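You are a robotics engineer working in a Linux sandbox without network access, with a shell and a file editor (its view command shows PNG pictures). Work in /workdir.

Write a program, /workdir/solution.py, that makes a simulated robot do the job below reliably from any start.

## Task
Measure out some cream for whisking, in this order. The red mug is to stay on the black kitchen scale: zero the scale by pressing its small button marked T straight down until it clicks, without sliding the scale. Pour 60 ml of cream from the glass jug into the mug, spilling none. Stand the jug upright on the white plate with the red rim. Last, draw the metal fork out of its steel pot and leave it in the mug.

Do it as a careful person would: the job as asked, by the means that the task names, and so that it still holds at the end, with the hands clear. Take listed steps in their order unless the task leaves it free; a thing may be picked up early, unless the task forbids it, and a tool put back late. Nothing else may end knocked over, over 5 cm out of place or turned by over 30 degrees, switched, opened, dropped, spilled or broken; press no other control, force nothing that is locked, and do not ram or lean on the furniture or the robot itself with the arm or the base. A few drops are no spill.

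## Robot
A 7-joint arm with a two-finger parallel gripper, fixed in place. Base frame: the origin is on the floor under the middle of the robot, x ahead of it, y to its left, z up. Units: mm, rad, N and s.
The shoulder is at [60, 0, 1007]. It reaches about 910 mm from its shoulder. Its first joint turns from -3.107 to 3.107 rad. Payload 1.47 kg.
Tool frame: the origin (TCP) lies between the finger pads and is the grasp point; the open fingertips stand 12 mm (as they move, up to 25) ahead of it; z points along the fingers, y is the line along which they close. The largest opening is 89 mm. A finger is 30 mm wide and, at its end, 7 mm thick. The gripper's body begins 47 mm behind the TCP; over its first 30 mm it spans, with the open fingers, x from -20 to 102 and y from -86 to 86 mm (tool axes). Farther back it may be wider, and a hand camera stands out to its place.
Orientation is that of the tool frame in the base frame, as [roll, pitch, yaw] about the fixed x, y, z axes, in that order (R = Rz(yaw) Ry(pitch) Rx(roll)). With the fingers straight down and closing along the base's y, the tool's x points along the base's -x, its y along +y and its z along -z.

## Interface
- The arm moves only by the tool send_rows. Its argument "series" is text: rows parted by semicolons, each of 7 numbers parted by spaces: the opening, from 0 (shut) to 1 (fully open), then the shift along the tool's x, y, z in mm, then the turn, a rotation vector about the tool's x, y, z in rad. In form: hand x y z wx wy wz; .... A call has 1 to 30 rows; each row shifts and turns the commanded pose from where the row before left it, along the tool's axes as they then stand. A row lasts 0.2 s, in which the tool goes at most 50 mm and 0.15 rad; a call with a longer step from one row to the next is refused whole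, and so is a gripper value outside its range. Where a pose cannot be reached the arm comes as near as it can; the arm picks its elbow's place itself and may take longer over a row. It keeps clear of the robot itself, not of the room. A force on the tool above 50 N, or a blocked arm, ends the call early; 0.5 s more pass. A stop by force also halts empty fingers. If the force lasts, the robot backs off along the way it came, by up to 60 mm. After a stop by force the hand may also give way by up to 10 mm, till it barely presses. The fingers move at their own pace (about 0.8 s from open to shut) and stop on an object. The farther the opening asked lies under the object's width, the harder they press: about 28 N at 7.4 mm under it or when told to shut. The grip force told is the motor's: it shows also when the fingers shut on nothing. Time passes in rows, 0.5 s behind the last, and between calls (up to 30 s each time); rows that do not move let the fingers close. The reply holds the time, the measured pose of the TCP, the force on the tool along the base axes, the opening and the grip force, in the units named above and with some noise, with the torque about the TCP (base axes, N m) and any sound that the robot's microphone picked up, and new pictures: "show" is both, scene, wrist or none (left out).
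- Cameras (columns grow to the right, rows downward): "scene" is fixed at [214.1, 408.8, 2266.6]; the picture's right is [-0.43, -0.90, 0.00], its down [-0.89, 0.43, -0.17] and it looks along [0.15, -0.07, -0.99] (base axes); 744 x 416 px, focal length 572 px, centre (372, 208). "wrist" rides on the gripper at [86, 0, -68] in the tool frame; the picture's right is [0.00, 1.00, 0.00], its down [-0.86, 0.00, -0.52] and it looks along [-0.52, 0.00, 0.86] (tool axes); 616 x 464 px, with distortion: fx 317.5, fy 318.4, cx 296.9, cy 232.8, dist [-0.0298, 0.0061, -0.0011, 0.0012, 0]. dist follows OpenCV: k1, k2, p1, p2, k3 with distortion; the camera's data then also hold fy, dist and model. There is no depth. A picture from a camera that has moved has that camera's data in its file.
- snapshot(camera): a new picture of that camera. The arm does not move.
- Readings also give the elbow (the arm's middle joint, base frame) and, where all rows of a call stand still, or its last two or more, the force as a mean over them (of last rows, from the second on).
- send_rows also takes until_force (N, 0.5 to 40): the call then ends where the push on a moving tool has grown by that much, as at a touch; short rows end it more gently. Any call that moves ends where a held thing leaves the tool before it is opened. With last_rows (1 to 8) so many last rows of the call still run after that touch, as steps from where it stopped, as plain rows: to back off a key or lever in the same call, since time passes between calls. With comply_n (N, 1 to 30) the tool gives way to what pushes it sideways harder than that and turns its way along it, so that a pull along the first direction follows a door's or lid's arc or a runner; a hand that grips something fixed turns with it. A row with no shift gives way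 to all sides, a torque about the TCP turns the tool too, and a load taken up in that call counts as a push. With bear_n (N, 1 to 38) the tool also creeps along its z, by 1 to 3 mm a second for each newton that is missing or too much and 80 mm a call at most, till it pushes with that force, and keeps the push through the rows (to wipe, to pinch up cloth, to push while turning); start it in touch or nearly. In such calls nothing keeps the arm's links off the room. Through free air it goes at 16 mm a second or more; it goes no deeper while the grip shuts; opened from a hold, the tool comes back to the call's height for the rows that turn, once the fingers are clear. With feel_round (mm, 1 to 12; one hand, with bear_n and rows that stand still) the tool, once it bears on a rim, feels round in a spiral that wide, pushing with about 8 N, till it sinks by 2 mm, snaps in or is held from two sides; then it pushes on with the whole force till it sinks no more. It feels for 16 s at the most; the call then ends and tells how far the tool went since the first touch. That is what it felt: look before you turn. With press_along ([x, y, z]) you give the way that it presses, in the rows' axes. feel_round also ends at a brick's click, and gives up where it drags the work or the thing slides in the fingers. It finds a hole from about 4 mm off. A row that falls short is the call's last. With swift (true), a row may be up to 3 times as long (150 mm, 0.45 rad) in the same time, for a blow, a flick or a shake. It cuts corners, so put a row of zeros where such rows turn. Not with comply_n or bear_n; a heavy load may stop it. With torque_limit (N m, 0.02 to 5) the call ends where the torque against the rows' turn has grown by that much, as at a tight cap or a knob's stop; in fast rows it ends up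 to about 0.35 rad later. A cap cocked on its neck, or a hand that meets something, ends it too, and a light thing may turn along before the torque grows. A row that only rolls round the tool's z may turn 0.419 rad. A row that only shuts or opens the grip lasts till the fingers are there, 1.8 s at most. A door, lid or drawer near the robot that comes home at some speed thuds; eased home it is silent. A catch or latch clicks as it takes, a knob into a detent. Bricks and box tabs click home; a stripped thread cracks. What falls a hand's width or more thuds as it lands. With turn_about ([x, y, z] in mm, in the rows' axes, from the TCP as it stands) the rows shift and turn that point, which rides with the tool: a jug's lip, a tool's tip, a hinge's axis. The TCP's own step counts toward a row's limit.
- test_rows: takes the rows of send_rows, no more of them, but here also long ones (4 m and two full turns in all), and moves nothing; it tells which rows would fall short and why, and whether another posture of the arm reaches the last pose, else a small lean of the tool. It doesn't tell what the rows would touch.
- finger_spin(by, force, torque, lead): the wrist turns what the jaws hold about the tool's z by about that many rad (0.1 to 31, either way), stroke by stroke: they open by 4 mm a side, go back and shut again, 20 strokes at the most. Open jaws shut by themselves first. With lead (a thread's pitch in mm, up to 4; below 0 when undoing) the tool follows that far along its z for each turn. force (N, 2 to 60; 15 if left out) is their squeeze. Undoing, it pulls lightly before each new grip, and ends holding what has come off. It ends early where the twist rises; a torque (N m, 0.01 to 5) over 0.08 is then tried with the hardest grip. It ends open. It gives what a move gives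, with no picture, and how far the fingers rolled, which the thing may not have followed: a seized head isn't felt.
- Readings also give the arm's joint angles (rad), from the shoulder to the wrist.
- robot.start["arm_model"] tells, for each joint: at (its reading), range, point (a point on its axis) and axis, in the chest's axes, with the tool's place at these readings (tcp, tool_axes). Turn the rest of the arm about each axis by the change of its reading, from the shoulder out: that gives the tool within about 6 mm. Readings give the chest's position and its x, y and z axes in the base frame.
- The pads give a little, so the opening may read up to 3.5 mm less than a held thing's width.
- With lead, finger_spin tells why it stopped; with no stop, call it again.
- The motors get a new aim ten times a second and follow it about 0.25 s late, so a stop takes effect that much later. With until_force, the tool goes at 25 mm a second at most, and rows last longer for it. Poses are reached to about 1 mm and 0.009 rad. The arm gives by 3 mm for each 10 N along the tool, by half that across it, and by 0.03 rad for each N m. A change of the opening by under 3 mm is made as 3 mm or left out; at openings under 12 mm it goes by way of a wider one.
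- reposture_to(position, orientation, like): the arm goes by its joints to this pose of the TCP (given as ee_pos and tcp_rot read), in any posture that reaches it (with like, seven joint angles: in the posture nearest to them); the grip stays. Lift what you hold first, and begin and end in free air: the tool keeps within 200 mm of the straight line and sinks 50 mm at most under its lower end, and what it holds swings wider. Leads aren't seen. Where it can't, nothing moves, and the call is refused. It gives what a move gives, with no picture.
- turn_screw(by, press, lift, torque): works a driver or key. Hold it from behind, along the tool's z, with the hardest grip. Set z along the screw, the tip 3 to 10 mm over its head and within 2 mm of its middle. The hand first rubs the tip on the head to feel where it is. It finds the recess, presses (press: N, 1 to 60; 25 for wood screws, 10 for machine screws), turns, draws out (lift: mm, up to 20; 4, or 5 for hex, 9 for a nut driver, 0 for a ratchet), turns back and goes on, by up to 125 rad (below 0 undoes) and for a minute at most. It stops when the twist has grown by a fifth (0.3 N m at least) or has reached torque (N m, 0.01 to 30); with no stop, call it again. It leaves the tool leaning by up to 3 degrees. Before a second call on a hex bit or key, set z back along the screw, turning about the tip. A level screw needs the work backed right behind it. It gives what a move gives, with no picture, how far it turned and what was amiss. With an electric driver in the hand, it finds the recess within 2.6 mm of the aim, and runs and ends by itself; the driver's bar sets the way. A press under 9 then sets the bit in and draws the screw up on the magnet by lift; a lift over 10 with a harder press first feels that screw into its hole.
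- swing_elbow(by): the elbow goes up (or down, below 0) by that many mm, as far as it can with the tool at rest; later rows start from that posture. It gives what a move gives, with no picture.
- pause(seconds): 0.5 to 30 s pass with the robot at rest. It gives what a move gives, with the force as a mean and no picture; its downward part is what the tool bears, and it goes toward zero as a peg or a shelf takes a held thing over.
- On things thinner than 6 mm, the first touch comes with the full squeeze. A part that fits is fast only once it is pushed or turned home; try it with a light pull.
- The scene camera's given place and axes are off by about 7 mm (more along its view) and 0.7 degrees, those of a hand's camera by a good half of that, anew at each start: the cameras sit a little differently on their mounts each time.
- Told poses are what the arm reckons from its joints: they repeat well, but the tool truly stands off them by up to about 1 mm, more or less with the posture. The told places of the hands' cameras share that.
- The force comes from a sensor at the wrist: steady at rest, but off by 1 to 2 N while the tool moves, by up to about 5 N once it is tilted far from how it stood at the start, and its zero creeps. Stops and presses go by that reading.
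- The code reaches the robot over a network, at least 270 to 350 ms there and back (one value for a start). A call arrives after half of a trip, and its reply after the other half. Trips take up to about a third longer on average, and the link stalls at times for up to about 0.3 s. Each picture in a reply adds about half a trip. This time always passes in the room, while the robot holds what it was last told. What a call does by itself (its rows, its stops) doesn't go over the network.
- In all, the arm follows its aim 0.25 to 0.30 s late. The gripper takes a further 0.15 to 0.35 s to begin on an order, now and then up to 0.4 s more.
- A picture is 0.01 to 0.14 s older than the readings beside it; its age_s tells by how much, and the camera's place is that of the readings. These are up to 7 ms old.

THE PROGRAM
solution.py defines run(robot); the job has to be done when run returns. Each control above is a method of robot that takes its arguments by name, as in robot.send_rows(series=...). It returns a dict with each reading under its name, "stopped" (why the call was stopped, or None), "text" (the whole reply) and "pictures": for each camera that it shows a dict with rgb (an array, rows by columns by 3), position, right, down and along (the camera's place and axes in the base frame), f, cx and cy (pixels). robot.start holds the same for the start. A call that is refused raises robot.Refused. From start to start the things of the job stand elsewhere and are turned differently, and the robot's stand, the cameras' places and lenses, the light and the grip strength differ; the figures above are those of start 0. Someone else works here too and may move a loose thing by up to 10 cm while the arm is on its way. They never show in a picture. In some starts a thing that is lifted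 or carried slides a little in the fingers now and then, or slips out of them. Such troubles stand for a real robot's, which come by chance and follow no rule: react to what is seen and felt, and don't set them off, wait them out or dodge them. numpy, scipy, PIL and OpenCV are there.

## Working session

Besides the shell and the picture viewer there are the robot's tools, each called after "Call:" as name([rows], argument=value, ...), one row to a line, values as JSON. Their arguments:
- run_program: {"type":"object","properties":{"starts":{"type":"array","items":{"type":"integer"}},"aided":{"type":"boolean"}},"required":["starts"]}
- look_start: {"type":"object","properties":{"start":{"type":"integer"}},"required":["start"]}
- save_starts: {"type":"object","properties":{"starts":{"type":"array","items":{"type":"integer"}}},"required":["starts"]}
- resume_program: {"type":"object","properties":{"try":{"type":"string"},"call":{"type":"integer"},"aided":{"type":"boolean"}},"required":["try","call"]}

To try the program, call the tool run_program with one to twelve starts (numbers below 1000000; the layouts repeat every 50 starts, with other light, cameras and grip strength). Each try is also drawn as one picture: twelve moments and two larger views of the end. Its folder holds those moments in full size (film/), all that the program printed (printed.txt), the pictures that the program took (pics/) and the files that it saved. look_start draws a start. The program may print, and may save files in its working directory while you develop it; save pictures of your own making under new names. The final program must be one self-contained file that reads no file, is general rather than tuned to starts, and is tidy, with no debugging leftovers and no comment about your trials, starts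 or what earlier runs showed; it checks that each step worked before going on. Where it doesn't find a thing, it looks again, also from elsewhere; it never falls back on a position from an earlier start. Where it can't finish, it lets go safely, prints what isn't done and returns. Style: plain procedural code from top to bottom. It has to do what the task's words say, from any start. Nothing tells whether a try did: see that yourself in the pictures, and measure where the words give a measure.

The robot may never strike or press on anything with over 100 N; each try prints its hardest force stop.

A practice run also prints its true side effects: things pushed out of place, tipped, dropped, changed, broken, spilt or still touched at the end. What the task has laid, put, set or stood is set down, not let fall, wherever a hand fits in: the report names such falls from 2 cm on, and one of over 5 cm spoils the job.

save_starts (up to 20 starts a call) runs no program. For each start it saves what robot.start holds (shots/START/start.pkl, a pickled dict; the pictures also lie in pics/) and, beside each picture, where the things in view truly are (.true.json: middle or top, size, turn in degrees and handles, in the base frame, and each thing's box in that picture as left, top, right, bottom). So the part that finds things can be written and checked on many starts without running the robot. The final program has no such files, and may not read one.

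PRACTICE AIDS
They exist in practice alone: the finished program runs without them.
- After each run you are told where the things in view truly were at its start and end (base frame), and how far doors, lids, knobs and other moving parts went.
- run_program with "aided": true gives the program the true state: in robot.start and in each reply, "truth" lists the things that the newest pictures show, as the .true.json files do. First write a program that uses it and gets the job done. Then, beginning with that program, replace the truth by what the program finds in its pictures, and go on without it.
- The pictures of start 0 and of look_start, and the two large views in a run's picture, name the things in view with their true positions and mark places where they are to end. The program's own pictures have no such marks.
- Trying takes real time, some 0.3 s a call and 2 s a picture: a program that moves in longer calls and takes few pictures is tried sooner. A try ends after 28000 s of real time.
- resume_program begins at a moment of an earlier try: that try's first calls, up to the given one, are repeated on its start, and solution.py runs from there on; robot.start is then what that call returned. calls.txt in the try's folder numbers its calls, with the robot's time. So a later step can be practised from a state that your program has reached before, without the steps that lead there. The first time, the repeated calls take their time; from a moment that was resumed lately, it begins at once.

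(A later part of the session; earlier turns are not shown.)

Call:
run_program(starts=[12,37,34,6,28,9,14,25], aided=true)

```text
start 12: the program ran to its end; ended at 182 s after 78 calls; force stops 0; side effects: utensil pot was pushed out of place; picture: runs/033_start12/film.png
truly, at the start (base frame, mm): kitchen scale tare button middle [409.0, 275.0, 889.0], slid to -0.0 (shut 0.0, open 2.0); cream jug middle [185.0, 443.0, 935.0], turned -20.0 degrees; mug middle [458.0, 401.0, 934.0], turned 45.0 degrees; dessert plate middle [608.0, 245.0, 882.0], turned 128.0 degrees; fork middle [551.0, 613.0, 964.0], turned -101.0 degrees; kitchen scale middle [431.0, 375.0, 879.0], turned -45.0 degrees
truly, at the end (base frame, mm): kitchen scale tare button middle [409.0, 275.0, 889.0], slid to -0.0 (shut 0.0, open 2.0); cream jug middle [185.0, 443.0, 935.0], turned -20.0 degrees; mug middle [458.0, 401.0, 934.0], turned 45.0 degrees; dessert plate middle [608.0, 245.0, 882.0], turned 128.0 degrees; fork middle [436.0, 360.0, 973.0], turned -106.0 degrees; kitchen scale middle [431.0, 375.0, 879.0], turned -45.0 degrees; wooden spoon middle [634.0, 492.0, 1024.0], turned -83.0 degrees; utensil pot middle [623.0, 524.0, 955.0], turned -46.0 degrees; wooden spatula middle [639.0, 554.0, 1029.0], turned 63.0 degrees; utensil pot middle [567.0, 618.0, 945.0], turned 63.0 degrees
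truly, parts that move: kitchen scale tare button slides from 0 (shut) to 2 (open) mm: -0 at the start, -0 to -0 on the way, -0 at the end
beta -18
the fork was badly held and is back in its pot
All done.

start 37: the program ran to its end; ended at 182 s after 77 calls; force stops 0; side effects: none; picture: runs/033_start37/film.png
truly, at the start (base frame, mm): kitchen scale tare button middle [374.0, 310.0, 889.0], slid to -0.0 (shut 0.0, open 2.0); cream jug middle [156.0, 483.0, 935.0], turned 72.0 degrees; mug middle [422.0, 436.0, 934.0], turned 45.0 degrees; dessert plate middle [586.0, 240.0, 882.0], turned -141.0 degrees; fork middle [516.0, 649.0, 964.0], turned -101.0 degrees; kitchen scale middle [396.0, 410.0, 879.0], turned -45.0 degrees
truly, at the end (base frame, mm): kitchen scale tare button middle [374.0, 310.0, 889.0], slid to -0.0 (shut 0.0, open 2.0); cream jug middle [156.0, 483.0, 935.0], turned 72.0 degrees; mug middle [422.0, 436.0, 934.0], turned 45.0 degrees; dessert plate middle [586.0, 240.0, 882.0], turned -141.0 degrees; fork middle [399.0, 395.0, 973.0], turned -111.0 degrees; kitchen scale middle [396.0, 410.0, 879.0], turned -45.0 degrees; wooden spoon middle [599.0, 549.0, 1028.0], turned 117.0 degrees; wooden spatula middle [605.0, 589.0, 1029.0], turned 63.0 degrees; utensil pot middle [589.0, 559.0, 955.0], turned -47.0 degrees; utensil pot middle [515.0, 657.0, 945.0], turned -43.0 degrees
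truly, parts that move: kitchen scale tare button slides from 0 (shut) to 2 (open) mm: -0 at the start, -0 to -0 on the way, -0 at the end
beta 0
the fork was badly held and is back in its pot
All done.

start 34: the program ran to its end; ended at 176 s after 77 calls; force stops 0; side effects: none; picture: runs/033_start34/film.png
truly, at the start (base frame, mm): kitchen scale tare button middle [374.0, 310.0, 889.0], slid to -0.0 (shut 0.0, open 2.0); cream jug middle [240.0, 567.0, 935.0], turned -152.0 degrees; mug middle [422.0, 436.0, 934.0], turned 45.0 degrees; dessert plate middle [502.0, 218.0, 882.0], turned -38.0 degrees; fork middle [516.0, 649.0, 964.0], turned -101.0 degrees; kitchen scale middle [396.0, 410.0, 879.0], turned -45.0 degrees; dishwasher program dial middle [249.0, 291.0, 752.0], turned to 0.0 degrees (shut 0.0, open 240.0)
truly, at the end (base frame, mm): kitchen scale tare button middle [374.0, 310.0, 889.0], slid to -0.0 (shut 0.0, open 2.0); cream jug middle [240.0, 567.0, 935.0], turned -152.0 degrees; mug middle [421.0, 429.0, 934.0], turned 45.0 degrees; dessert plate middle [502.0, 218.0, 882.0], turned -38.0 degrees; fork middle [415.0, 442.0, 974.0], turned 73.0 degrees; kitchen scale middle [396.0, 410.0, 879.0], turned -45.0 degrees; wooden spoon middle [597.0, 549.0, 1028.0], turned 118.0 degrees; wooden spatula middle [603.0, 588.0, 1029.0], turned 64.0 degrees; utensil pot middle [587.0, 559.0, 955.0], turned -45.0 degrees; utensil pot middle [512.0, 667.0, 945.0], turned -47.0 degrees
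truly, parts that move: kitchen scale tare button slides from 0 (shut) to 2 (open) mm: -0 at the start, -0 to -0 on the way, -0 at the end; dishwasher program dial turns from 0 (shut) to 240 (open) degrees: 0 at the start, 0 to 0 on the way, 0 at the end
beta 10
the fork was badly held and is back in its pot
All done.

start 6: the program ran to its end; ended at 234 s after 98 calls; force stops 0; side effects: none; picture: runs/033_start6/film.png
truly, at the start (base frame, mm): kitchen scale tare button middle [374.0, 310.0, 889.0], slid to -0.0 (shut 0.0, open 2.0); cream jug middle [226.0, 508.0, 935.0], turned 58.0 degrees; mug middle [422.0, 436.0, 934.0], turned 45.0 degrees; dessert plate middle [676.0, 295.0, 882.0], turned 57.0 degrees; fork middle [516.0, 649.0, 964.0], turned -101.0 degrees; kitchen scale middle [396.0, 410.0, 879.0], turned -45.0 degrees; wooden spoon middle [597.0, 548.0, 1028.0], turned -16.0 degrees; wooden spatula middle [603.0, 589.0, 1029.0], turned 65.0 degrees
truly, at the end (base frame, mm): kitchen scale tare button middle [374.0, 310.0, 889.0], slid to -0.0 (shut 0.0, open 2.0); cream jug middle [226.0, 508.0, 935.0], turned 58.0 degrees; mug middle [422.0, 436.0, 934.0], turned 45.0 degrees; dessert plate middle [676.0, 295.0, 882.0], turned 57.0 degrees; fork middle [341.0, 559.0, 873.0], turned -134.0 degrees; kitchen scale middle [396.0, 410.0, 879.0], turned -45.0 degrees; wooden spatula middle [603.0, 589.0, 1029.0], turned 65.0 degrees; wooden spoon middle [597.0, 548.0, 1028.0], turned 117.0 degrees; utensil pot middle [513.0, 670.0, 945.0], turned -48.0 degrees; utensil pot middle [587.0, 558.0, 955.0], turned -45.0 degrees
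truly, parts that move: kitchen scale tare button slides from 0 (shut) to 2 (open) mm: -0 at the start, -0 to -0 on the way, -0 at the end
beta -10
the fork was badly held and is back in its pot
the fork was badly held and is back in its pot
a pose is out of reach
the fork is not to be seen in its pot
CUT

start 28: the program ran to its end; ended at 184 s after 78 calls; force stops 0; side effects: utensil pot was pushed out of place; picture: runs/033_start28/film.png
truly, at the start (base frame, mm): kitchen scale tare button middle [409.0, 275.0, 889.0], slid to -0.0 (shut 0.0, open 2.0); cream jug middle [362.0, 610.0, 935.0], turned 50.0 degrees; mug middle [458.0, 401.0, 934.0], turned 45.0 degrees; dessert plate middle [517.0, 135.0, 882.0], turned 41.0 degrees; fork middle [551.0, 613.0, 964.0], turned -101.0 degrees; kitchen scale middle [431.0, 375.0, 879.0], turned -45.0 degrees
truly, at the end (base frame, mm): kitchen scale tare button middle [409.0, 275.0, 889.0], slid to -0.0 (shut 0.0, open 2.0); cream jug middle [362.0, 610.0, 935.0], turned 50.0 degrees; mug middle [458.0, 401.0, 934.0], turned 45.0 degrees; dessert plate middle [517.0, 135.0, 882.0], turned 41.0 degrees; fork middle [434.0, 360.0, 973.0], turned -111.0 degrees; kitchen scale middle [431.0, 375.0, 879.0], turned -45.0 degrees; wooden spoon middle [633.0, 513.0, 1028.0], turned -105.0 degrees; wooden spatula middle [639.0, 553.0, 1029.0], turned 64.0 degrees; utensil pot middle [623.0, 523.0, 955.0], turned -45.0 degrees; utensil pot middle [567.0, 605.0, 945.0], turned 38.0 degrees
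truly, parts that move: kitchen scale tare button slides from 0 (shut) to 2 (open) mm: -0 at the start, -0 to -0 on the way, -0 at the end
beta -15
the fork was badly held and is back in its pot
All done.

start 9: the program ran to its end; ended at 192 s after 77 calls; force stops 0; side effects: none; picture: runs/033_start9/film.png
truly, at the start (base frame, mm): kitchen scale tare button middle [445.0, 240.0, 889.0], slid to -0.0 (shut 0.0, open 2.0); cream jug middle [373.0, 512.0, 935.0], turned -103.0 degrees; mug middle [493.0, 366.0, 934.0], turned 45.0 degrees; dessert plate middle [550.0, 117.0, 882.0], turned 53.0 degrees; fork middle [586.0, 578.0, 964.0], turned -101.0 degrees; kitchen scale middle [467.0, 339.0, 879.0], turned -45.0 degrees
truly, at the end (base frame, mm): kitchen scale tare button middle [445.0, 240.0, 889.0], slid to -0.0 (shut 0.0, open 2.0); cream jug middle [373.0, 512.0, 935.0], turned -103.0 degrees; mug middle [493.0, 365.0, 934.0], turned 45.0 degrees; dessert plate middle [550.0, 117.0, 882.0], turned 53.0 degrees; fork middle [470.0, 324.0, 973.0], turned -109.0 degrees; kitchen scale middle [467.0, 339.0, 879.0], turned -45.0 degrees; wooden spoon middle [672.0, 478.0, 1028.0], turned 118.0 degrees; utensil pot middle [663.0, 489.0, 955.0], turned -49.0 degrees; wooden spatula middle [680.0, 517.0, 1029.0], turned 60.0 degrees; utensil pot middle [594.0, 594.0, 945.0], turned -42.0 degrees
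truly, parts that move: kitchen scale tare button slides from 0 (shut) to 2 (open) mm: -0 at the start, -0 to -0 on the way, -0 at the end
beta 0
the fork was badly held and is back in its pot
All done.

start 14: the program ran to its end; ended at 193 s after 78 calls; force stops 0; side effects: none; picture: runs/033_start14/film.png
truly, at the start (base frame, mm): kitchen scale tare button middle [409.0, 275.0, 889.0], slid to -0.0 (shut 0.0, open 2.0); cream jug middle [348.0, 506.0, 935.0], turned -130.0 degrees; mug middle [458.0, 401.0, 934.0], turned 45.0 degrees; dessert plate middle [584.0, 177.0, 882.0], turned 37.0 degrees; fork middle [551.0, 613.0, 964.0], turned -101.0 degrees; kitchen scale middle [431.0, 375.0, 879.0], turned -45.0 degrees
truly, at the end (base frame, mm): kitchen scale tare button middle [409.0, 275.0, 889.0], slid to -0.0 (shut 0.0, open 2.0); cream jug middle [348.0, 506.0, 935.0], turned -130.0 degrees; mug middle [458.0, 401.0, 934.0], turned 45.0 degrees; dessert plate middle [584.0, 177.0, 882.0], turned 37.0 degrees; fork middle [435.0, 359.0, 973.0], turned -108.0 degrees; kitchen scale middle [431.0, 375.0, 879.0], turned -45.0 degrees; wooden spoon middle [638.0, 493.0, 1025.0], turned -71.0 degrees; wooden spatula middle [638.0, 553.0, 1029.0], turned 65.0 degrees; utensil pot middle [622.0, 523.0, 955.0], turned -45.0 degrees; utensil pot middle [550.0, 625.0, 945.0], turned -44.0 degrees
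truly, parts that move: kitchen scale tare button slides from 0 (shut) to 2 (open) mm: -0 at the start, -0 to -0 on the way, -0 at the end
beta -20
the fork was badly held and is back in its pot
All done.

start 25: the program ran to its end; ended at 204 s after 92 calls; force stops 0; side effects: none; picture: runs/033_start25/film.png
truly, at the start (base frame, mm): kitchen scale tare button middle [409.0, 275.0, 889.0], slid to -0.0 (shut 0.0, open 2.0); cream jug middle [308.0, 629.0, 935.0], turned -131.0 degrees; mug middle [458.0, 401.0, 934.0], turned 45.0 degrees; dessert plate middle [694.0, 302.0, 882.0], turned 62.0 degrees; fork middle [551.0, 613.0, 964.0], turned -101.0 degrees; kitchen scale middle [431.0, 375.0, 879.0], turned -45.0 degrees
truly, at the end (base frame, mm): kitchen scale tare button middle [409.0, 275.0, 889.0], slid to -0.0 (shut 0.0, open 2.0); cream jug middle [308.0, 629.0, 935.0], turned -131.0 degrees; mug middle [458.0, 401.0, 934.0], turned 45.0 degrees; dessert plate middle [694.0, 302.0, 882.0], turned 62.0 degrees; fork middle [436.0, 359.0, 973.0], turned -108.0 degrees; kitchen scale middle [431.0, 375.0, 879.0], turned -45.0 degrees; wooden spoon middle [655.0, 521.0, 1022.0], turned 13.0 degrees; wooden spatula middle [636.0, 552.0, 1030.0], turned 61.0 degrees; utensil pot middle [622.0, 521.0, 955.0], turned -44.0 degrees; utensil pot middle [552.0, 622.0, 945.0], turned -46.0 degrees
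truly, parts that move: kitchen scale tare button slides from 0 (shut) to 2 (open) mm: -0 at the start, -0 to -0 on the way, -0 at the end
beta 15
the fingers' way is blocked
the fork was badly held and is back in its pot
All done.
```

```bash
cd /workdir && wc -l sol.py && sed -n 1,400p sol.py
```

```text
1107 sol.py
"""Zero the scale, pour 60 ml of cream into the mug, stand the jug on the plate, put the fork in the mug.

Things are found by fitting their outlines to the edges in the hand camera's pictures, and the
cream is measured by reading the scale's display. Lengths are in mm, angles in rad.
A place is a pair (point on the counter, heading); a pose is a pair (point, axes).
"""
import cv2
import numpy as np
from scipy.spatial.transform import Rotation

DEG = np.pi / 180
UP = np.array([0.0, 0.0, 1.0])
OPEN = 89.0
SHOULDER = np.array([60.0, 0.0, 1007.0])

WANTED = 60.0                               # grams; cream weighs 1 g per ml
GRAMS_PER_DEGREE = 12.0                     # what one more degree of tilt lets out of the jug

# The scale's axes: x to the right along its display, y away from it, z up from the counter.
DISPLAY = np.array([0.0, -85.4, 18.3])
BUTTON = np.array([54.5, -86.0, 21.0])
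MUG_TOP = 110.0
PLATE_WELL = 8.0

# The jug's axes: z up from the middle of its foot, x away from its handle.
JUG_RADIUS, JUG_TOP, JUG_FOOT = 46.0, 130.0, 39.0
HANDLE_GRIP = np.array([-73.0, 0.0, 98.5])  # here the fingertips bear on the wall, so the jug cannot swing
GRASP_TILT = 55 * DEG
CARRY_TILT = 20 * DEG                       # leaning forward eases the jug's twist on the pads
POUR_HEADING = 32 * DEG                     # from the scale's x axis
POUR_ROLL = 30 * DEG                        # pouring a little over the side leaves the display in view

FORK_LENGTH = 195.0
POT_TOP = 150.0
POT = 40.0, 7.0, 152.0                      # a vessel, as the fork feels it: its bore's radius, floor and top
MUG = 35.0, 25.0, 112.0

DIGIT_PITCH = 11.12
DIGITS = """
..++#+... ...+++... ..++#++.. ..++#+... ....+++.. .+++++++. ...++++.. ++++++++. ..+++++.. ..++#+...
.+#####.. ..####... .+#####+. .######+. ....###.. .######+. .+#####+. +#######. .######+. .######..
.##+.+#+. .##+##... +##+.+##. +##..+##. ...+###.. .##...... .##+.+##. .....+##. +##..+##. +##..+##.
+##...##. .+.+##... .++...##. .+...+##. ..+#+##.. .##...... .##...... .....##+. +##...##. +#+...##.
+##...##. ...+##... .....+##. .....+#+. ..##.##.. .##+##+.. +#+.++... ....+#+.. .##+.+#+. +#+...##.
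+#+...##. ...+##... ....+##+. ...###+.. .+#..##.. +#######. +######+. ....##... ..####+.. +##..+##.
+#+...##. ...+##... ...+##+.. ...+###+. +#+..##.. .++..+##. +##+.+##. ...+#+... .##++##+. .#######.
+##...##. ...+##... ..+##+... .....+##. ##+++##+. ......##+ +##...##+ ...##.... +##...##. ..+++.##.
.##...##. ...+##... .+##..... +++...##. ######### .+....##+ +##...##. ..+##.... +#+...##+ ......##.
.##+.+#+. ...+##... +##+..... +##..+##. .....##+. +##..+##. .##+.+##. ..+#+.... +##...##. .##..##+.
.+#####.. .#######+ +#######. .######+. .....##.. .######+. .+#####+. ..##+.... .######+. .+#####..
...+++... .+++++++. ++++++++. ..+++++.. .....++.. ..++++... ...++++.. ..+++.... ..++#++.. ..++++...
"""

now = {}        # the arm's latest readings, the hand camera's mount, and how the jug sits in the grip


class Trouble(Exception):
    """A step did not come out as it should."""


def require(condition, complaint):
    if not condition:
        raise Trouble(complaint)


# ---------------------------------------------------------------- geometry

def yaw(angle):
    return Rotation.from_rotvec(np.multiply.outer(angle, UP)).as_matrix()


def pitch(angle):
    return Rotation.from_rotvec(np.multiply.outer(angle, [0.0, 1.0, 0.0])).as_matrix()


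def wrap(angle):
    return (angle + np.pi) % (2 * np.pi) - np.pi


def unit(vector):
    return vector / np.linalg.norm(vector, axis=-1, keepdims=True)


def bearing(point, origin=SHOULDER):
    return np.arctan2(point[1] - origin[1], point[0] - origin[0])


def beside(place, offset):
    return place[0] + yaw(place[1]) @ offset


def within(place, point):
    return (point - place[0]) @ yaw(place[1])


def hand(heading, tilt):
    """Tool axes with the fingers swung up from straight down by tilt, the camera in front."""
    return yaw(heading) @ pitch(-tilt) @ np.diag([1.0, -1.0, -1.0])


def chain(corners, pieces):
    """An outline through these corners, as short segments. Its brighter side is on the left."""
    corners = np.array(corners, float)
    points = np.linspace(corners[:-1], corners[1:], pieces + 1, axis=1)
    return np.stack([points[:, :-1], points[:, 1:]], 2).reshape(-1, 2, 3)


def ring(radius, height, pieces=48):
    return chain(yaw(np.linspace(0, 2 * np.pi, pieces + 1)) @ [radius / np.cos(np.pi / pieces), 0, height], 1)


def oblong(middle, x, y, pieces):
    return chain([[-x, -y, 0], [x, -y, 0], [x, y, 0], [-x, y, 0], [-x, -y, 0]], pieces) + middle


def put(outline, points, axes=None):
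    """The outline at one pose or at many."""
    if axes is not None:
        outline = outline @ np.swapaxes(axes, -1, -2)[..., None, :, :]
    return outline + points[..., None, None, :]


def level(xy):
    return np.concatenate([xy[..., :2], 0 * xy[..., :1]], -1)


def grid(place, xs, ys, step):
    x, y = np.meshgrid(np.arange(*xs, step), np.arange(*ys, step))
    return np.column_stack([x.ravel(), y.ravel(), 0 * x.ravel()]) @ yaw(place[1]).T + place[0]


def peaks(points, marks, count, apart):
    found = []
    for k in np.argsort(-marks):
        if len(found) < count and all(np.linalg.norm(points[k] - other) > apart for other in found):
            found.append(points[k])
    return found


# ---------------------------------------------------------------- pictures and outline fitting

def camera(picture, shift=(0, 0, 0)):
    axes = np.column_stack([picture["right"], picture["down"], picture["along"]])
    return {"rgb": np.float32(picture["rgb"]), "at": picture["position"] + axes @ shift, "axes": axes,
            "focal": np.array([picture["f"], picture.get("fy", picture["f"])]),
            "centre": np.array([picture["cx"], picture["cy"]]),
            "dist": np.zeros(5) if picture.get("dist") is None else np.array(picture["dist"])}


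def project(pic, points):
    local = np.float32((points - pic["at"]) @ pic["axes"])
    depth = np.maximum(local[..., 2], 1)
    x, y = np.clip(local[..., 0] / depth, -2, 2), np.clip(local[..., 1] / depth, -2, 2)
    k1, k2, p1, p2, _ = np.float32(pic["dist"])
    r2 = x * x + y * y
    gain = 1 + r2 * (k1 + r2 * k2) + 2 * (p1 * y + p2 * x)
    return np.stack([x * gain + p2 * r2, y * gain + p1 * r2], -1) * pic["focal"] + pic["centre"]


def probe(image, pixels):
    values = cv2.remap(image, np.float32(pixels).reshape(-1, pixels.shape[-2], 2), None, cv2.INTER_LINEAR)
    return values.reshape(pixels.shape[:-1] + image.shape[2:])


def smooth(image, pixels):
    return cv2.GaussianBlur(image, (0, 0), pixels)


def edges(channel, faint, blur=0.8, either_way=False):
    """The directions of a channel's edges; those under `faint` levels a pixel count for little."""
    channel = smooth(channel, 0.7)
    slope = (cv2.Sobel(channel, -1, 1, 0) + 1j * cv2.Sobel(channel, -1, 0, 1)) / 8
    power = 2 if either_way else 1
    slope = (slope / np.hypot(abs(slope), faint)) ** power
    return smooth(np.float32(np.dstack([slope.real, slope.imag])), blur), power


def support(pic, field, outline):
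    """How well each segment of the outline lies on an edge, from -1 to 1."""
    directions, power = field
    ends = project(pic, outline)
    along = ends[..., 1, :] - ends[..., 0, :]
    normal = along[..., 1] - 1j * along[..., 0]
    normal = (normal / (abs(normal) + 1e-9)) ** power
    found = probe(directions, (ends[..., 0, :] + ends[..., 1, :]) / 2)
    return found[..., 0] * normal.real + found[..., 1] * normal.imag


def search(mark, slack, first=1200, rounds=10):
    """The offsets, about within the slack, that get the best mark, and that mark."""
    chance = np.random.default_rng(0)
    tries = chance.uniform(-1, 1, (first, len(slack))) * slack
    tries[0] = 0
    marks = mark(tries)
    for _ in range(rounds):
        keep = np.argsort(-marks)[:20]
        best = tries[keep]
        more = best[chance.integers(0, 8, 150)] + chance.normal(size=(150, 20)) @ (best - best.mean(0)) / 6
        tries, marks = np.vstack([best, more]), np.concatenate([marks[keep], mark(more)])
    return tries[np.argmax(marks)], marks.max()


def slide(pic, field, outline, guess, slack):
    """Where on the counter, near the guess, the outline fits best, and how well."""
    shift, mark = search(lambda x: support(pic, field, put(outline, guess + level(x))).mean(-1), [slack, slack],
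                         first=int(200 + slack ** 2))
    return guess + level(shift), mark


def redness(pic):
    red, green = pic["rgb"][..., 0], pic["rgb"][..., 1]
    return 200 * (red - green) / (red + green + 20)


def glass_edges(pic):
    return edges(pic["rgb"][..., 2], 2, either_way=True)


# ---------------------------------------------------------------- the arm

def tool():
    return np.array(now["ee_pos"], float), Rotation.from_euler("xyz", now["tcp_rot"]).as_matrix()


def steer(robot, way, opening, mm=45, rad=0.13, rest=0, start=None, **options):
    """Send the tool through the poses of the way, in rows of at most mm and rad. True unless stopped."""
    point, axes = start or tool()
    rows = []
    for next_point, next_axes in way:
        shift, turn = next_point - point, Rotation.from_matrix(axes.T @ next_axes).as_rotvec()
        count = int(max(np.linalg.norm(shift) / mm, np.linalg.norm(turn) / rad)) + 1
        for k in range(count):
            rows.append([*shift @ axes @ Rotation.from_rotvec(turn * k / count).as_matrix() / count, *turn / count])
        point, axes = next_point, next_axes
    rows += [[0] * 6] * rest
    for k in range(0, len(rows), 30):
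        series = "; ".join("%.3f %.2f %.2f %.2f %.5f %.5f %.5f" % (opening / OPEN, *row) for row in rows[k:k + 30])
        now["heard"] = None
        now.update(robot.send_rows(series=series, **options))
        if now["stopped"]:
            return False
    return True


def arrived(pose):
    point, axes = tool()
    return np.linalg.norm(point - pose[0]) < 12 and Rotation.from_matrix(axes.T @ pose[1]).magnitude() < 0.08


def move(robot, way, opening, **options):
    """Steer through free air, and make sure of arriving."""
    require(steer(robot, way, opening, **options), "the hand was stopped on its way")
    require(arrived(way[-1]), "a pose is out of reach")


def approach(robot, pose, opening, slack, force):
    """Go slowly up to a thing; a touch may end the way within the slack of its end."""
    steer(robot, [pose], opening, mm=8, until_force=force)
    require(np.linalg.norm(tool()[0] - pose[0]) < slack, "the fingers' way is blocked")


def fingers_to(robot, opening):
    steer(robot, [], opening, rest=4)
    return now["gripper_width"]


def in_reach(point, axes):
    return np.linalg.norm(point - 290 * axes[:, 2] - SHOULDER) < 690


def viewpoint(eye, heading, ahead=0.0):
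    """The tool's pose that has the camera at the eye, looking down or by an angle ahead."""
    axes = hand(heading, 31 * DEG + ahead)
    return eye - axes @ now["camera_at"], axes


def straighten_arm(robot, pose):
    """Go to a pose near by with the elbow up and the wrist unwound, which leaves the joints most room."""
    try:
        now.update(robot.reposture_to(position=pose[0].tolist(),
                                      orientation=Rotation.from_matrix(pose[1]).as_euler("xyz").tolist(),
                                      like=[float(bearing(pose[0])), -0.55, 0, 1.95, 0, 1.1, 0]))
    except robot.Refused:
        move(robot, [pose], now["gripper_width"])


def look(robot):
    """A picture from the hand camera, with the tool's pose at that moment."""
    picture = robot.snapshot(camera="wrist")["pictures"]["wrist"]
    pic = camera(picture, now["camera_shift"])
    axes = Rotation.from_matrix(pic["axes"] @ now["camera_axes"].T).as_matrix()
    pic["tool"] = picture["position"] - axes @ now["camera_at"], axes
    return pic


def look_from(robot, eye, heading, ahead=0.0, opening=OPEN):
    move(robot, [viewpoint(eye, heading, ahead)], opening)
    return look(robot)


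def overview(robot, place, offset, ahead=0.0):
    """Rise clear of everything and look at the counter from this offset to the place."""
    pose = viewpoint(beside(place, offset), place[1] + 90 * DEG, ahead)
    point, axes = tool()
    clear = min(pose[0][2], place[0][2] + 280)
    if point[2] < clear - 10:
        steer(robot, [(np.array([point[0], point[1], clear]), axes)], now["gripper_width"])
    straighten_arm(robot, pose)
    if now["gripper_width"] < OPEN - 3:
        fingers_to(robot, OPEN)
    return look(robot)


def calibrate_camera(robot):
    """The open fingers' outline shows how far the camera sits off its given place."""
    pic = look(robot)
    y = now["gripper_width"] / 2
    finger = np.vstack([chain([[15, y + 3, 11.7], [15, y + 6, 11.7]], 2),
                        chain([[-10, y, 11.2], [10, y, 11.2]], 6),
                        chain([[-14.2, y, -12], [-14.2, y, 6]], 6),
                        chain([[15, y + 7.6, 10], [15, y + 7.6, 0]], 4),
                        chain([[15, y + 8.8, -7], [15, y + 8.8, -22]], 6)])
    both = put(np.vstack([finger, finger[:, ::-1] * [1, -1, 1]]), *pic["tool"])
    field = edges(pic["rgb"][..., 1], 12)
    shift, mark = search(lambda x: support(pic, field, put(both, -x @ pic["axes"].T)).mean(-1), [8, 8, 13], 6000, 14)
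    require(mark > 0.35, "the fingers do not show clearly enough to place the camera")
    now["camera_shift"] = now["camera_shift"] + shift


# ---------------------------------------------------------------- the scale and the mug

def display_outline():
    return oblong(DISPLAY, 30.3, 12.3, 6)


def fit_scale(pic, guess, slack):
    """Fit display and body; slack holds mm sideways, the share of the distance, and the turn."""
    field = edges(pic["rgb"][..., 1], 20)
    outline = np.vstack([display_outline(), oblong([0, 0, 17], 84.5, 109.3, 6)[:, ::-1]])
    display = beside(guess, DISPLAY)

    def poses(x):
        axes = yaw(guess[1] + x[..., 3])
        return display + level(x) + (display - pic["at"]) * x[..., 2:3] - axes @ DISPLAY, axes

    x, mark = search(lambda x: support(pic, field, put(outline, *poses(x))).mean(-1), [slack[0], *slack], rounds=14)
    return (poses(x)[0], guess[1] + x[3]), mark


def spot_scale(pic):
    """The scale's place, found by its display, a light oblong on black, or None."""
    green = smooth(pic["rgb"][..., 1], 0.6)
    guesses = []
    for threshold in (110, 80, 140, 55):
        for contour in cv2.findContours(np.uint8(green > threshold), cv2.RETR_LIST, cv2.CHAIN_APPROX_SIMPLE)[0]:
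            if cv2.contourArea(contour) < 80:
                continue
            flat = cv2.undistortPoints(np.float32((contour - pic["centre"]) / pic["focal"]), np.eye(3), pic["dist"])
            rays = np.insert(flat[:, 0], 2, 1, axis=1) @ pic["axes"].T
            if rays[:, 2].max() > -0.2:
                continue
            cast = np.float32(1000 * rays[:, :2] / -rays[:, 2:])
            middle, (length, width), angle = cv2.minAreaRect(cast)
            if length < width:
                length, width, angle = width, length, angle + 90
            if not 1.8 * width < length < 3.3 * width or cv2.contourArea(cast) < 0.6 * length * width:
                continue
            display = pic["at"] + np.array([*middle, -1000]) * 60 / length
            for heading in (angle * DEG, angle * DEG + np.pi):
                guess = display - yaw(heading) @ DISPLAY, heading
                body = project(pic, put(oblong([0, 0, 18], 72, 80, 5), guess[0], yaw(heading))[:, 0])
                known = any(np.linalg.norm(level(guess[0] - other[0])) < 40 for other in guesses)
                if 0 < np.median(probe(green, body)) < threshold and not known:
                    guesses.append(guess)
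    fits = [fit_scale(pic, guess, [3, 0.08, 4 * DEG]) for guess in guesses[:24]]
    scale, mark = max(fits, key=lambda fit: fit[1], default=(None, 0))
    return scale if mark > 0.5 else None


def read_display(pic, scale):
    """The grams that the display shows, or None if no clear number is seen there."""
    green = np.ascontiguousarray(pic["rgb"][..., 1])
    axes = yaw(scale[1])
    at, mark = slide(pic, edges(green, 30), display_outline() @ axes.T, scale[0], 10)
    if mark < 0.5:
        return None
    rows = [line.split() for line in DIGITS.strip().splitlines()]
    glyphs = [np.float32([["#+.".index(dot) for dot in row[digit]] for row in rows]) for digit in range(10)]
    glyphs = [smooth(cv2.resize(glyph, None, fx=3, fy=3), 1.0) for glyph in glyphs]
    x, y = np.meshgrid(np.arange(-16, 17), np.arange(20.5, -21, -1))
    cell = np.dstack([x, y, 0 * x]) * DIGIT_PITCH / 27 + DISPLAY + [0, 2.1, 0]
    for count in (3, 2, 1):
        number = ""
        for k in range(count):
            middle = (k - (count - 1) / 2 - 0.8) * DIGIT_PITCH
            patch = probe(green, project(pic, (cell + [middle, 0, 0]) @ axes.T + at))
            marks = [cv2.matchTemplate(patch, glyph, cv2.TM_CCOEFF_NORMED).max() for glyph in glyphs]
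            if max(marks) > 0.75:
                number += str(np.argmax(marks))
        if len(number) == count:
```

```bash
cd /workdir && sed -n 400,800p sol.py
```

```text
        if len(number) == count:
            return int(number)
    return None


def find_scale(robot):
    """Find the scale roughly, in the first pictures or by looking round, and calibrate the camera over it."""
    scale = None
    for picture in robot.start["pictures"].values():
        scale = scale or spot_scale(camera(picture))
    point, axes = tool()
    heading = bearing(scale[0] if scale else point)
    lookout = SHOULDER + yaw(heading) @ [380, 0, 270]
    steer(robot, [(lookout, axes)], OPEN)
    for pan in (0, -45, 45, -90, 90):
        if scale is None:
            straighten_arm(robot, (lookout, hand(heading + pan * DEG, 40 * DEG)))
            scale = spot_scale(look(robot))
    require(scale, "the scale is not to be seen")
    for sideways in (0, 40, -40):
        overview(robot, scale, [sideways, -20, 500], 6 * DEG)
        try:
            calibrate_camera(robot)
            return scale
        except Trouble:
            continue
    raise Trouble("the hand camera could not be calibrated")


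def find_mug(pic, guess):
    """The point of the counter under the middle of the mug's red rim, or None."""
    mug, mark = slide(pic, edges(-redness(pic), 6, 1.2), ring(37, MUG_TOP), guess, 60)
    return mug if mark > 0.4 else None


def survey_scale(robot, scale):
    """Measure the scale and the mug from close by, wherever they stand now; the hand ends over the display."""
    for offset in ([0, -20, 500], [-100, -60, 480], [100, -60, 480]):
        rough = spot_scale(overview(robot, scale, offset, 6 * DEG))
        if rough is None:
            continue
        pic = look_from(robot, beside(rough, [0, -40, 360]), rough[1] + 90 * DEG)
        scale, mark = fit_scale(pic, rough, [6, 0.04, 2 * DEG])
        mug = find_mug(pic, scale[0])
        if mark > 0.5 and mug is not None:
            return scale, mug, pic
    raise Trouble("the scale with the mug on it is not to be seen")


def find_button(pic, scale):
    """The top of the button that is marked T, or None."""
    letter = chain([[-1, 2.6, 0], [-1, -4.7, 0], [1, -4.7, 0], [1, 2.6, 0], [4, 2.6, 0], [4, 4.7, 0],
                    [-4, 4.7, 0], [-4, 2.6, 0], [-1, 2.6, 0]], 2)
    button, mark = slide(pic, edges(pic["rgb"][..., 1], 10), letter @ yaw(scale[1]).T, beside(scale, BUTTON), 12)
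    return button if mark > 0.2 else None


def zero_scale(robot, scale):
    """Press the T button with the shut fingertips till it clicks, and see that the display shows 0."""
    scale, _, pic = survey_scale(robot, scale)
    button = find_button(pic, scale)
    require(button is not None, "the T button is not to be seen")
    down = hand(scale[1], 0)
    move(robot, [(button + 150 * UP, hand(scale[1] + 45 * DEG, 10 * DEG)), (button + 120 * UP, down)], 0)
    move(robot, [(button + 60 * UP, down)], 0, mm=25)
    button = find_button(look(robot), scale)
    require(button is not None, "the T button has moved")
    move(robot, [(button + 33 * UP, down)], 0, mm=15, rest=1)
    steer(robot, [(button + 14 * UP, down)], 0, mm=1.5, until_force=5)
    clicked = "click" in str(now["heard"])
    move(robot, [(button + 190 * UP, down)], 0)
    pic = look_from(robot, beside(scale, [0, -60, 320]), scale[1] + 90 * DEG)
    require(clicked, "the T button did not click")
    require(read_display(pic, scale) == 0, "the display does not show 0")
    return scale


# ---------------------------------------------------------------- the plate

def find_plate(pic, guess, slack):
    """The middle of the red-rimmed white plate within the slack of the guess, or None."""
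    red = smooth(redness(pic), 1.0)
    spokes = ring(1, 0, 32)[:, 0]

    def mark(points):
        inside, *band = [probe(red, project(pic, points[:, None] + spokes * radius + 24 * UP))
                         for radius in (80, 90, 92.5, 95)]
        return (np.clip(np.max(band, 0) - inside, 0, 25) / 25 * np.clip(2 - abs(inside) / 12, 0, 1)).mean(-1)

    points = grid((guess, 0), (-slack, slack), (-slack, slack), 5.0)
    best = points[np.argmax(mark(points))]
    field = edges(-red, 3, 2.5)
    plate, fit = slide(pic, field, ring(90, 24), best, 8)
    return plate if fit > 0.15 else None


def survey_plate(robot, scale):
    for offset in ([100, -60, 500], [0, -100, 520], [-100, -60, 500]):
        plate = find_plate(overview(robot, scale, offset), beside(scale, [2 * offset[0], 0, 0]), 260)
        if plate is not None:
            return plate
    raise Trouble("the plate is not to be seen")


# ---------------------------------------------------------------- the jug

def rim_outline():
    return np.vstack([ring(JUG_RADIUS - 1.3, JUG_TOP), ring(JUG_RADIUS + 1.3, JUG_TOP)])


def spot_jug(pic, scale):
    """The likeliest spots for the jug: a pale round patch of cream under a ring of glass."""
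    red, blue = smooth(pic["rgb"][..., 0], 1.2), smooth(pic["rgb"][..., 2], 1.2)
    pale = np.minimum(2 * blue - red, blue)
    points = grid(scale, (-340, 340), (-220, 220), 4.0)
    cream = np.vstack([ring(26, 60, 8), ring(12, 60, 4), ring(20, 30, 4)])
    inner = np.sort(probe(pale, project(pic, points[:, None] + cream[:, 0])))[:, 2]
    outer = np.sort(probe(pale, project(pic, points[:, None] + ring(68, 40, 16)[:, 0])))[:, 10]
    contrast = (inner - outer) / np.percentile(blue, 90)
    keep = np.argsort(-contrast)[:1500]
    points, field = points[keep], edges(pale, 3, 1.5)
    surface = np.max([np.sort(support(pic, field, put(ring(39, height, 24), points)))[:, :16].mean(-1)
                      for height in (45, 55, 65, 75)], 0)
    rim = support(pic, glass_edges(pic), put(ring(JUG_RADIUS, JUG_TOP, 32), points)).mean(-1)
    return peaks(points, 3 * np.minimum(contrast[keep], 0.2) + surface + rim, 2, 60)


def fit_handle(pics, foot, headings):
    """The heading at which the handle's two outlines show best in these pictures, and how well."""
    spine = chain([[-50, 0, 118], [-61, 0, 116], [-71, 0, 112], [-80, 0, 104], [-85, 0, 93], [-86, 0, 80],
                   [-84, 0, 66], [-79, 0, 52], [-71, 0, 38]], 3)
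    spine = put(spine, foot, yaw(headings))
    marks = 0
    for pic in pics:
        side = np.cross(spine[..., 1, :] - spine[..., 0, :], spine[..., 0, :] - pic["at"])[..., None, :]
        side *= 5.3 / np.linalg.norm(side, axis=-1, keepdims=True)
        directions, power = glass_edges(pic)
        without_grain = directions - cv2.blur(directions, (80, 1)), power   # the wood's grain runs along the rows
        marks = marks + support(pic, without_grain, np.concatenate([spine + side, spine - side], 1)).mean(-1)
    return headings[np.argmax(marks)], marks.max() / len(pics)


def find_jug(robot, scale, plate):
    """The jug's place: its rim is measured from straight above, its handle from three sides."""
    away = scale[1] + 90 * DEG
    for offset in ([-180, -50, 500], [0, -90, 520], [-120, 40, 480], [120, -50, 500]):
        spots = [spot for spot in spot_jug(overview(robot, scale, offset), scale) if np.linalg.norm(spot - plate) > 70]
        for spot in spots + [plate + PLATE_WELL * UP]:      # on the white plate it shows only from close by
            top = look_from(robot, spot + 340 * UP, away)
            foot, mark = slide(top, glass_edges(top), rim_outline(), spot, 40)
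            white = probe(top["rgb"][..., 1].copy(), project(top, foot + ring(15, 60, 8)[:, 0]))
            if mark < 0.42 or np.median(white) < np.median(top["rgb"][..., 1]) * 0.8:
                continue
            inward = yaw(bearing(scale[0], foot))[:, 0]
            pics = [top, look_from(robot, foot - 80 * yaw(scale[1])[:, 0] + 340 * UP, away),
                    look_from(robot, foot + 100 * inward + 340 * UP, away)]
            heading, mark = fit_handle(pics, foot, np.arange(-180, 180) * DEG)
            if mark > 0.19:
                return foot, heading
    raise Trouble("the jug is not to be seen")


def plan_turn(jug, goal):
    """Tool poses that pinch the rim away from the handle and take the jug as near to the goal as the arm can."""
    for tilt in np.arange(0, 35, 5) * DEG:
        for turn in wrap(goal[1] - jug[1]) * np.array([1, 0.5, 0.25]):
            for heading in bearing(jug[0]) - turn / 2 + np.array([0, 20, -20, 40, -40, 60, -60]) * DEG:
                for side in (1, -1):
                    way = [(jug[0] + (goal[0] - jug[0]) * k + yaw(heading + turn * k) @ [0, side * 45.5, JUG_TOP + 5],
                            hand(heading + turn * k, tilt)) for k in np.linspace(0, 1, int(abs(turn) / 0.1) + 4)]
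                    off_handle = np.cos(heading + side * 90 * DEG - jug[1]) > -0.5
                    if off_handle and all(in_reach(point + 45 * UP, axes) for point, axes in way):
                        return way, (goal[0], jug[1] + turn)
    raise Trouble("the jug is out of reach")


def turn_jug(robot, jug, goal):
    """Turn and draw the jug on the counter by its rim; gives its new place."""
    way, reached = plan_turn(jug, goal)
    point, axes = way[0]
    move(robot, [(point + 85 * UP, axes), (point + 45 * UP, axes)], 30)
    pic = look(robot)
    foot, mark = slide(pic, glass_edges(pic), rim_outline(), jug[0], 8)
    require(mark > 0.25 and np.linalg.norm(foot - jug[0]) < 7, "the jug has moved")
    approach(robot, way[0], 30, slack=4, force=6)
    require(2 < fingers_to(robot, 0) < 12, "the fingers missed the jug's rim")
    move(robot, way[1:], 0, mm=12)
    fingers_to(robot, 30)
    point, axes = tool()
    move(robot, [(point + 50 * UP, axes)], 30, mm=25)
    return reached


def holding(foot, axes, back=0.0):
    """The tool's pose that gives the jug this pose, as it now sits in the grip."""
    frame = axes @ pitch(-now["slip"][3])
    tool_axes = frame @ hand(0, GRASP_TILT)
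    return foot + axes @ HANDLE_GRIP - frame @ now["slip"][:3] - back * tool_axes[:, 2], tool_axes


def held(tool_pose, slip):
    """The jug's pose in a tool at this pose, for one slip (a shift and a swing) or for many."""
    frame = tool_pose[1] @ hand(0, GRASP_TILT).T
    axes = frame @ pitch(slip[..., 3])
    return tool_pose[0] + slip[..., :3] @ frame.T - axes @ HANDLE_GRIP, axes


def carry_tilt():
    """A jug that has swung in the grip is left to hang so."""
    return CARRY_TILT + max(now["slip"][3], 0)


def carrying(place, tilt, height):
    """The tool's pose with the jug over the place, tipped about the front edge of its foot."""
    axes = yaw(place[1]) @ pitch(tilt)
    return holding(beside(place, [JUG_FOOT, 0, height]) - axes @ [JUG_FOOT, 0, 0], axes)


def track_jug(pic):
    """See by its rim how the jug sits in the grip; False if the rim does not show."""
    require(now["gripper_width"] > 6, "the jug has left the grip")
    field, rim = glass_edges(pic), rim_outline()
    for guess, slack, tries in ((now["slip"], [4, 2, 4, 6 * DEG], 1500),
                                ([0, 0, -14, 20 * DEG], [12, 5, 26, 35 * DEG], 30000)):
        change, mark = search(lambda x: support(pic, field, put(rim, *held(pic["tool"], guess + x))).mean(-1),
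                              slack, tries)
        if mark > 0.36:
            now["slip"] = guess + change
            return True
    return False


def check_grip(pic):
    require(track_jug(pic), "the jug's rim is not to be seen in the grip")
    require(now["slip"][2] > -7 and now["slip"][3] < 9 * DEG, "the jug has slid in the fingers")


def face_handle(robot, jug, back, height):
    """Look at the jug from behind its handle and measure its place anew."""
    now["slip"] = np.zeros(4)
    move(robot, [holding(jug[0] + height * UP, yaw(jug[1]), back)], 40, mm=30)
    pic = look(robot)
    foot, mark = slide(pic, glass_edges(pic), rim_outline(), jug[0], 20)
    heading, handle_mark = fit_handle([pic], foot, jug[1] + np.arange(-25, 26) * DEG)
    require(mark > 0.25 and handle_mark > 0.18, "the jug is not where it should be")
    return foot, heading


def lift_jug(robot, jug):
    """Take the jug by its handle, with the fingertips right up to its wall, and lift it a little."""
    jug = face_handle(robot, jug, 60, 35)
    jug = face_handle(robot, jug, 42, 0)
    jug = beside(jug, [2, 0, 0]), jug[1]
    approach(robot, carrying(jug, 0, 0), 40, slack=5, force=6)
    require(8 < fingers_to(robot, 0) < 16, "the fingers missed the jug's handle")
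    check_grip(look(robot))
    now["jug_from"] = jug
    move(robot, [carrying(jug, 0, 30)], 0, mm=10)
    check_grip(look(robot))


def facing_out(scale, point):
    """The heading for a jug at this point that has its handle toward the counter's front."""
    return bearing(point, beside(scale, [0, -140, 0]))


def take_jug(robot, scale, jug):
    """Bring the jug to where the arm has room behind its handle, without drawing it across the scale, and lift it."""
    for _ in range(5):
        x, y, _ = within(scale, jug[0])
        if x > 0:
            goal = jug[0], facing_out(scale, jug[0])
        else:
            goal = beside(scale, [-170, 0 if x < -135 else y, 0]), scale[1] + POUR_HEADING + POUR_ROLL
        if abs(wrap(goal[1] - jug[1])) < 12 * DEG and np.linalg.norm(goal[0] - jug[0]) < 25:
            straighten_arm(robot, viewpoint(jug[0] + 340 * UP, scale[1] + 90 * DEG))
            lift_jug(robot, jug)
            return
        jug = turn_jug(robot, jug, goal)
        top = overview(robot, (jug[0], scale[1]), [0, 0, 340])
        foot, mark = slide(top, glass_edges(top), rim_outline(), jug[0], 25)
        heading, handle_mark = fit_handle([top], foot, jug[1] + np.arange(-25, 26) * DEG)
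        require(mark > 0.42 and handle_mark > 0.3, "the jug did not follow the hand")
        jug = foot, heading
    raise Trouble("the jug's handle does not come round")


def carry_way(place):
    """Tool poses that carry the jug to just above a place; a long way goes higher than the mug."""
    point, axes = tool()
    way = [carrying(place, carry_tilt(), 35)]
    if np.linalg.norm(level(way[0][0] - point)) > 110:
        over = carrying(place, carry_tilt(), MUG_TOP + 28)
        way = [(np.array([point[0], point[1], max(point[2], over[0][2])]), axes), over] + way
    return way


def set_jug_down(robot, ground):
    """Lower the jug onto the front edge of its foot, rock it upright, let go and draw the hand back."""
    def toe():
        foot, axes = held(tool(), now["slip"])
        return foot + JUG_FOOT * axes[:, 0], axes

    for _ in range(3):
        point, axes = tool()
        steer(robot, [(point - (toe()[0][2] - ground + 12) * UP, axes)], 0, mm=2.5, until_force=3.5)
        track_jug(look(robot))
        if toe()[0][2] < ground + 8:
            break
    edge, axes = toe()
    heading = np.arctan2(axes[1, 0], axes[0, 0])
    place = beside((edge, heading), [-JUG_FOOT, 0, 0]), heading
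    steer(robot, [carrying(place, tilt, 1) for tilt in np.linspace(np.arcsin(-axes[2, 0]), 0, 5)], 0, mm=8, rad=0.06)
    steer(robot, [carrying(place, 0, -10)], 0, mm=2, until_force=3.5)
    fingers_to(robot, 40)
    now["jug_from"] = None
    point, axes = tool()
    steer(robot, [(point - 45 * axes[:, 2], axes)], 40, mm=15)


def pouring(scale, mug, tilt, before=15.0):
    """The tool's pose with the jug's lip that far before the mug's middle and its wall clear of the mug's rim."""
    heading = scale[1] + POUR_HEADING
    tilt = max(tilt, carry_tilt())
    height = 10 + np.clip(41 - before, 0, None) * np.tan(92.6 * DEG - max(tilt, 32 * DEG)) + 0.5 * (before - 15)
    tipped = yaw(heading) @ pitch(tilt)
    lip = beside((mug, heading), [-before, 0, MUG_TOP + height])
    return holding(lip - tipped @ [JUG_RADIUS, 0, JUG_TOP], tipped @ yaw(POUR_ROLL))


def weigh(robot, scale):
    for _ in range(3):
        pic = look(robot)
        grams = read_display(pic, scale)
        if grams is not None:
            return grams, pic
    raise Trouble("the display cannot be read")


def dose(robot, scale, mug, tilt, grams):
    """Tilt on in ever finer steps till the display is about to show what is wanted; gives the last tilt."""
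    begun, gain, aim, slip = grams, 0, pouring(scale, mug, tilt), now["slip"]
    while grams + 0.8 * gain < WANTED - 0.3:
        degrees = (WANTED - grams - 2.5 * gain) / GRAMS_PER_DEGREE
        if grams == begun:
            tilt += np.clip(0.5 * degrees, 0.15, 1.5) * DEG
        else:
            tilt += np.clip(0.3 * degrees, 0.12 if gain < 2 else 0, 0.6) * DEG
            now["first_tilt"] = tilt - 4 * DEG
        require(tilt < 95 * DEG, "the jug is empty")
        start, aim = aim, pouring(scale, mug, tilt)
        move(robot, [aim], 0, mm=10, rad=0.03, start=start)
        shown, pic = weigh(robot, scale)
        require(-8 < shown - grams < 45, "the display jumps")
        gain, grams = max(shown - grams, 0), shown
        if grams + 0.8 * gain < WANTED - 0.3:
            check_grip(pic)
            now["slip"] = slip      # following the small changes would jolt the stream
    return tilt


def pour_cream(robot, scale, mug):
    """Pour from the lifted jug, and top up till the display at rest shows what is wanted; gives the grams."""
    move(robot, [carrying(now["jug_from"], 0, 90)], 0, mm=12)       # the display and the mug come into view
    grams, pic = weigh(robot, scale)
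    if grams >= WANTED - 1:
        return grams
    check_grip(pic)
    seen = find_mug(pic, mug)
    require(seen is not None and np.linalg.norm(seen - mug) < 8, "the mug has moved")
    tilt = now["first_tilt"]
    move(robot, [pouring(scale, mug, CARRY_TILT, 80)], 0, mm=14, rad=0.05)
    try:
        move(robot, [pouring(scale, mug, 30 * DEG, 35), pouring(scale, mug, tilt - 9 * DEG)], 0, mm=10, rad=0.05)
        for _ in range(4):
            move(robot, [pouring(scale, mug, tilt)], 0, mm=8, rad=0.02)
            tilt = dose(robot, scale, mug, tilt, grams)
            move(robot, [pouring(scale, mug, tilt - 9 * DEG)], 0, mm=15, rad=0.08, rest=4)
            grams = weigh(robot, scale)[0]
            if grams >= WANTED - 1:
                break
    finally:
        way_back = ((40 * DEG, 15), (30 * DEG, 35), (CARRY_TILT, 80))
        steer(robot, [pouring(scale, mug, *stage) for stage in way_back], 0, mm=14, rad=0.07)
    return weigh(robot, scale)[0]


def stand_jug_on_plate(robot, scale, plate):
    """Carry the jug to the plate, following it if it has moved, and see that the jug stands in its middle."""
    track_jug(look(robot))
    for _ in range(5):
        move(robot, carry_way((plate + PLATE_WELL * UP, facing_out(scale, plate))), 0, mm=18, rad=0.06)
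        pic = look(robot)
        track_jug(pic)
        expected, plate = plate, find_plate(pic, plate, 130)
        require(plate is not None, "the plate is not to be seen past the jug")
        if np.linalg.norm(plate - expected) > 15:
            continue
        place = plate + PLATE_WELL * UP, facing_out(scale, plate)
        move(robot, [carrying(place, carry_tilt(), 30)], 0, mm=8, rad=0.04)
        set_jug_down(robot, place[0][2])
```

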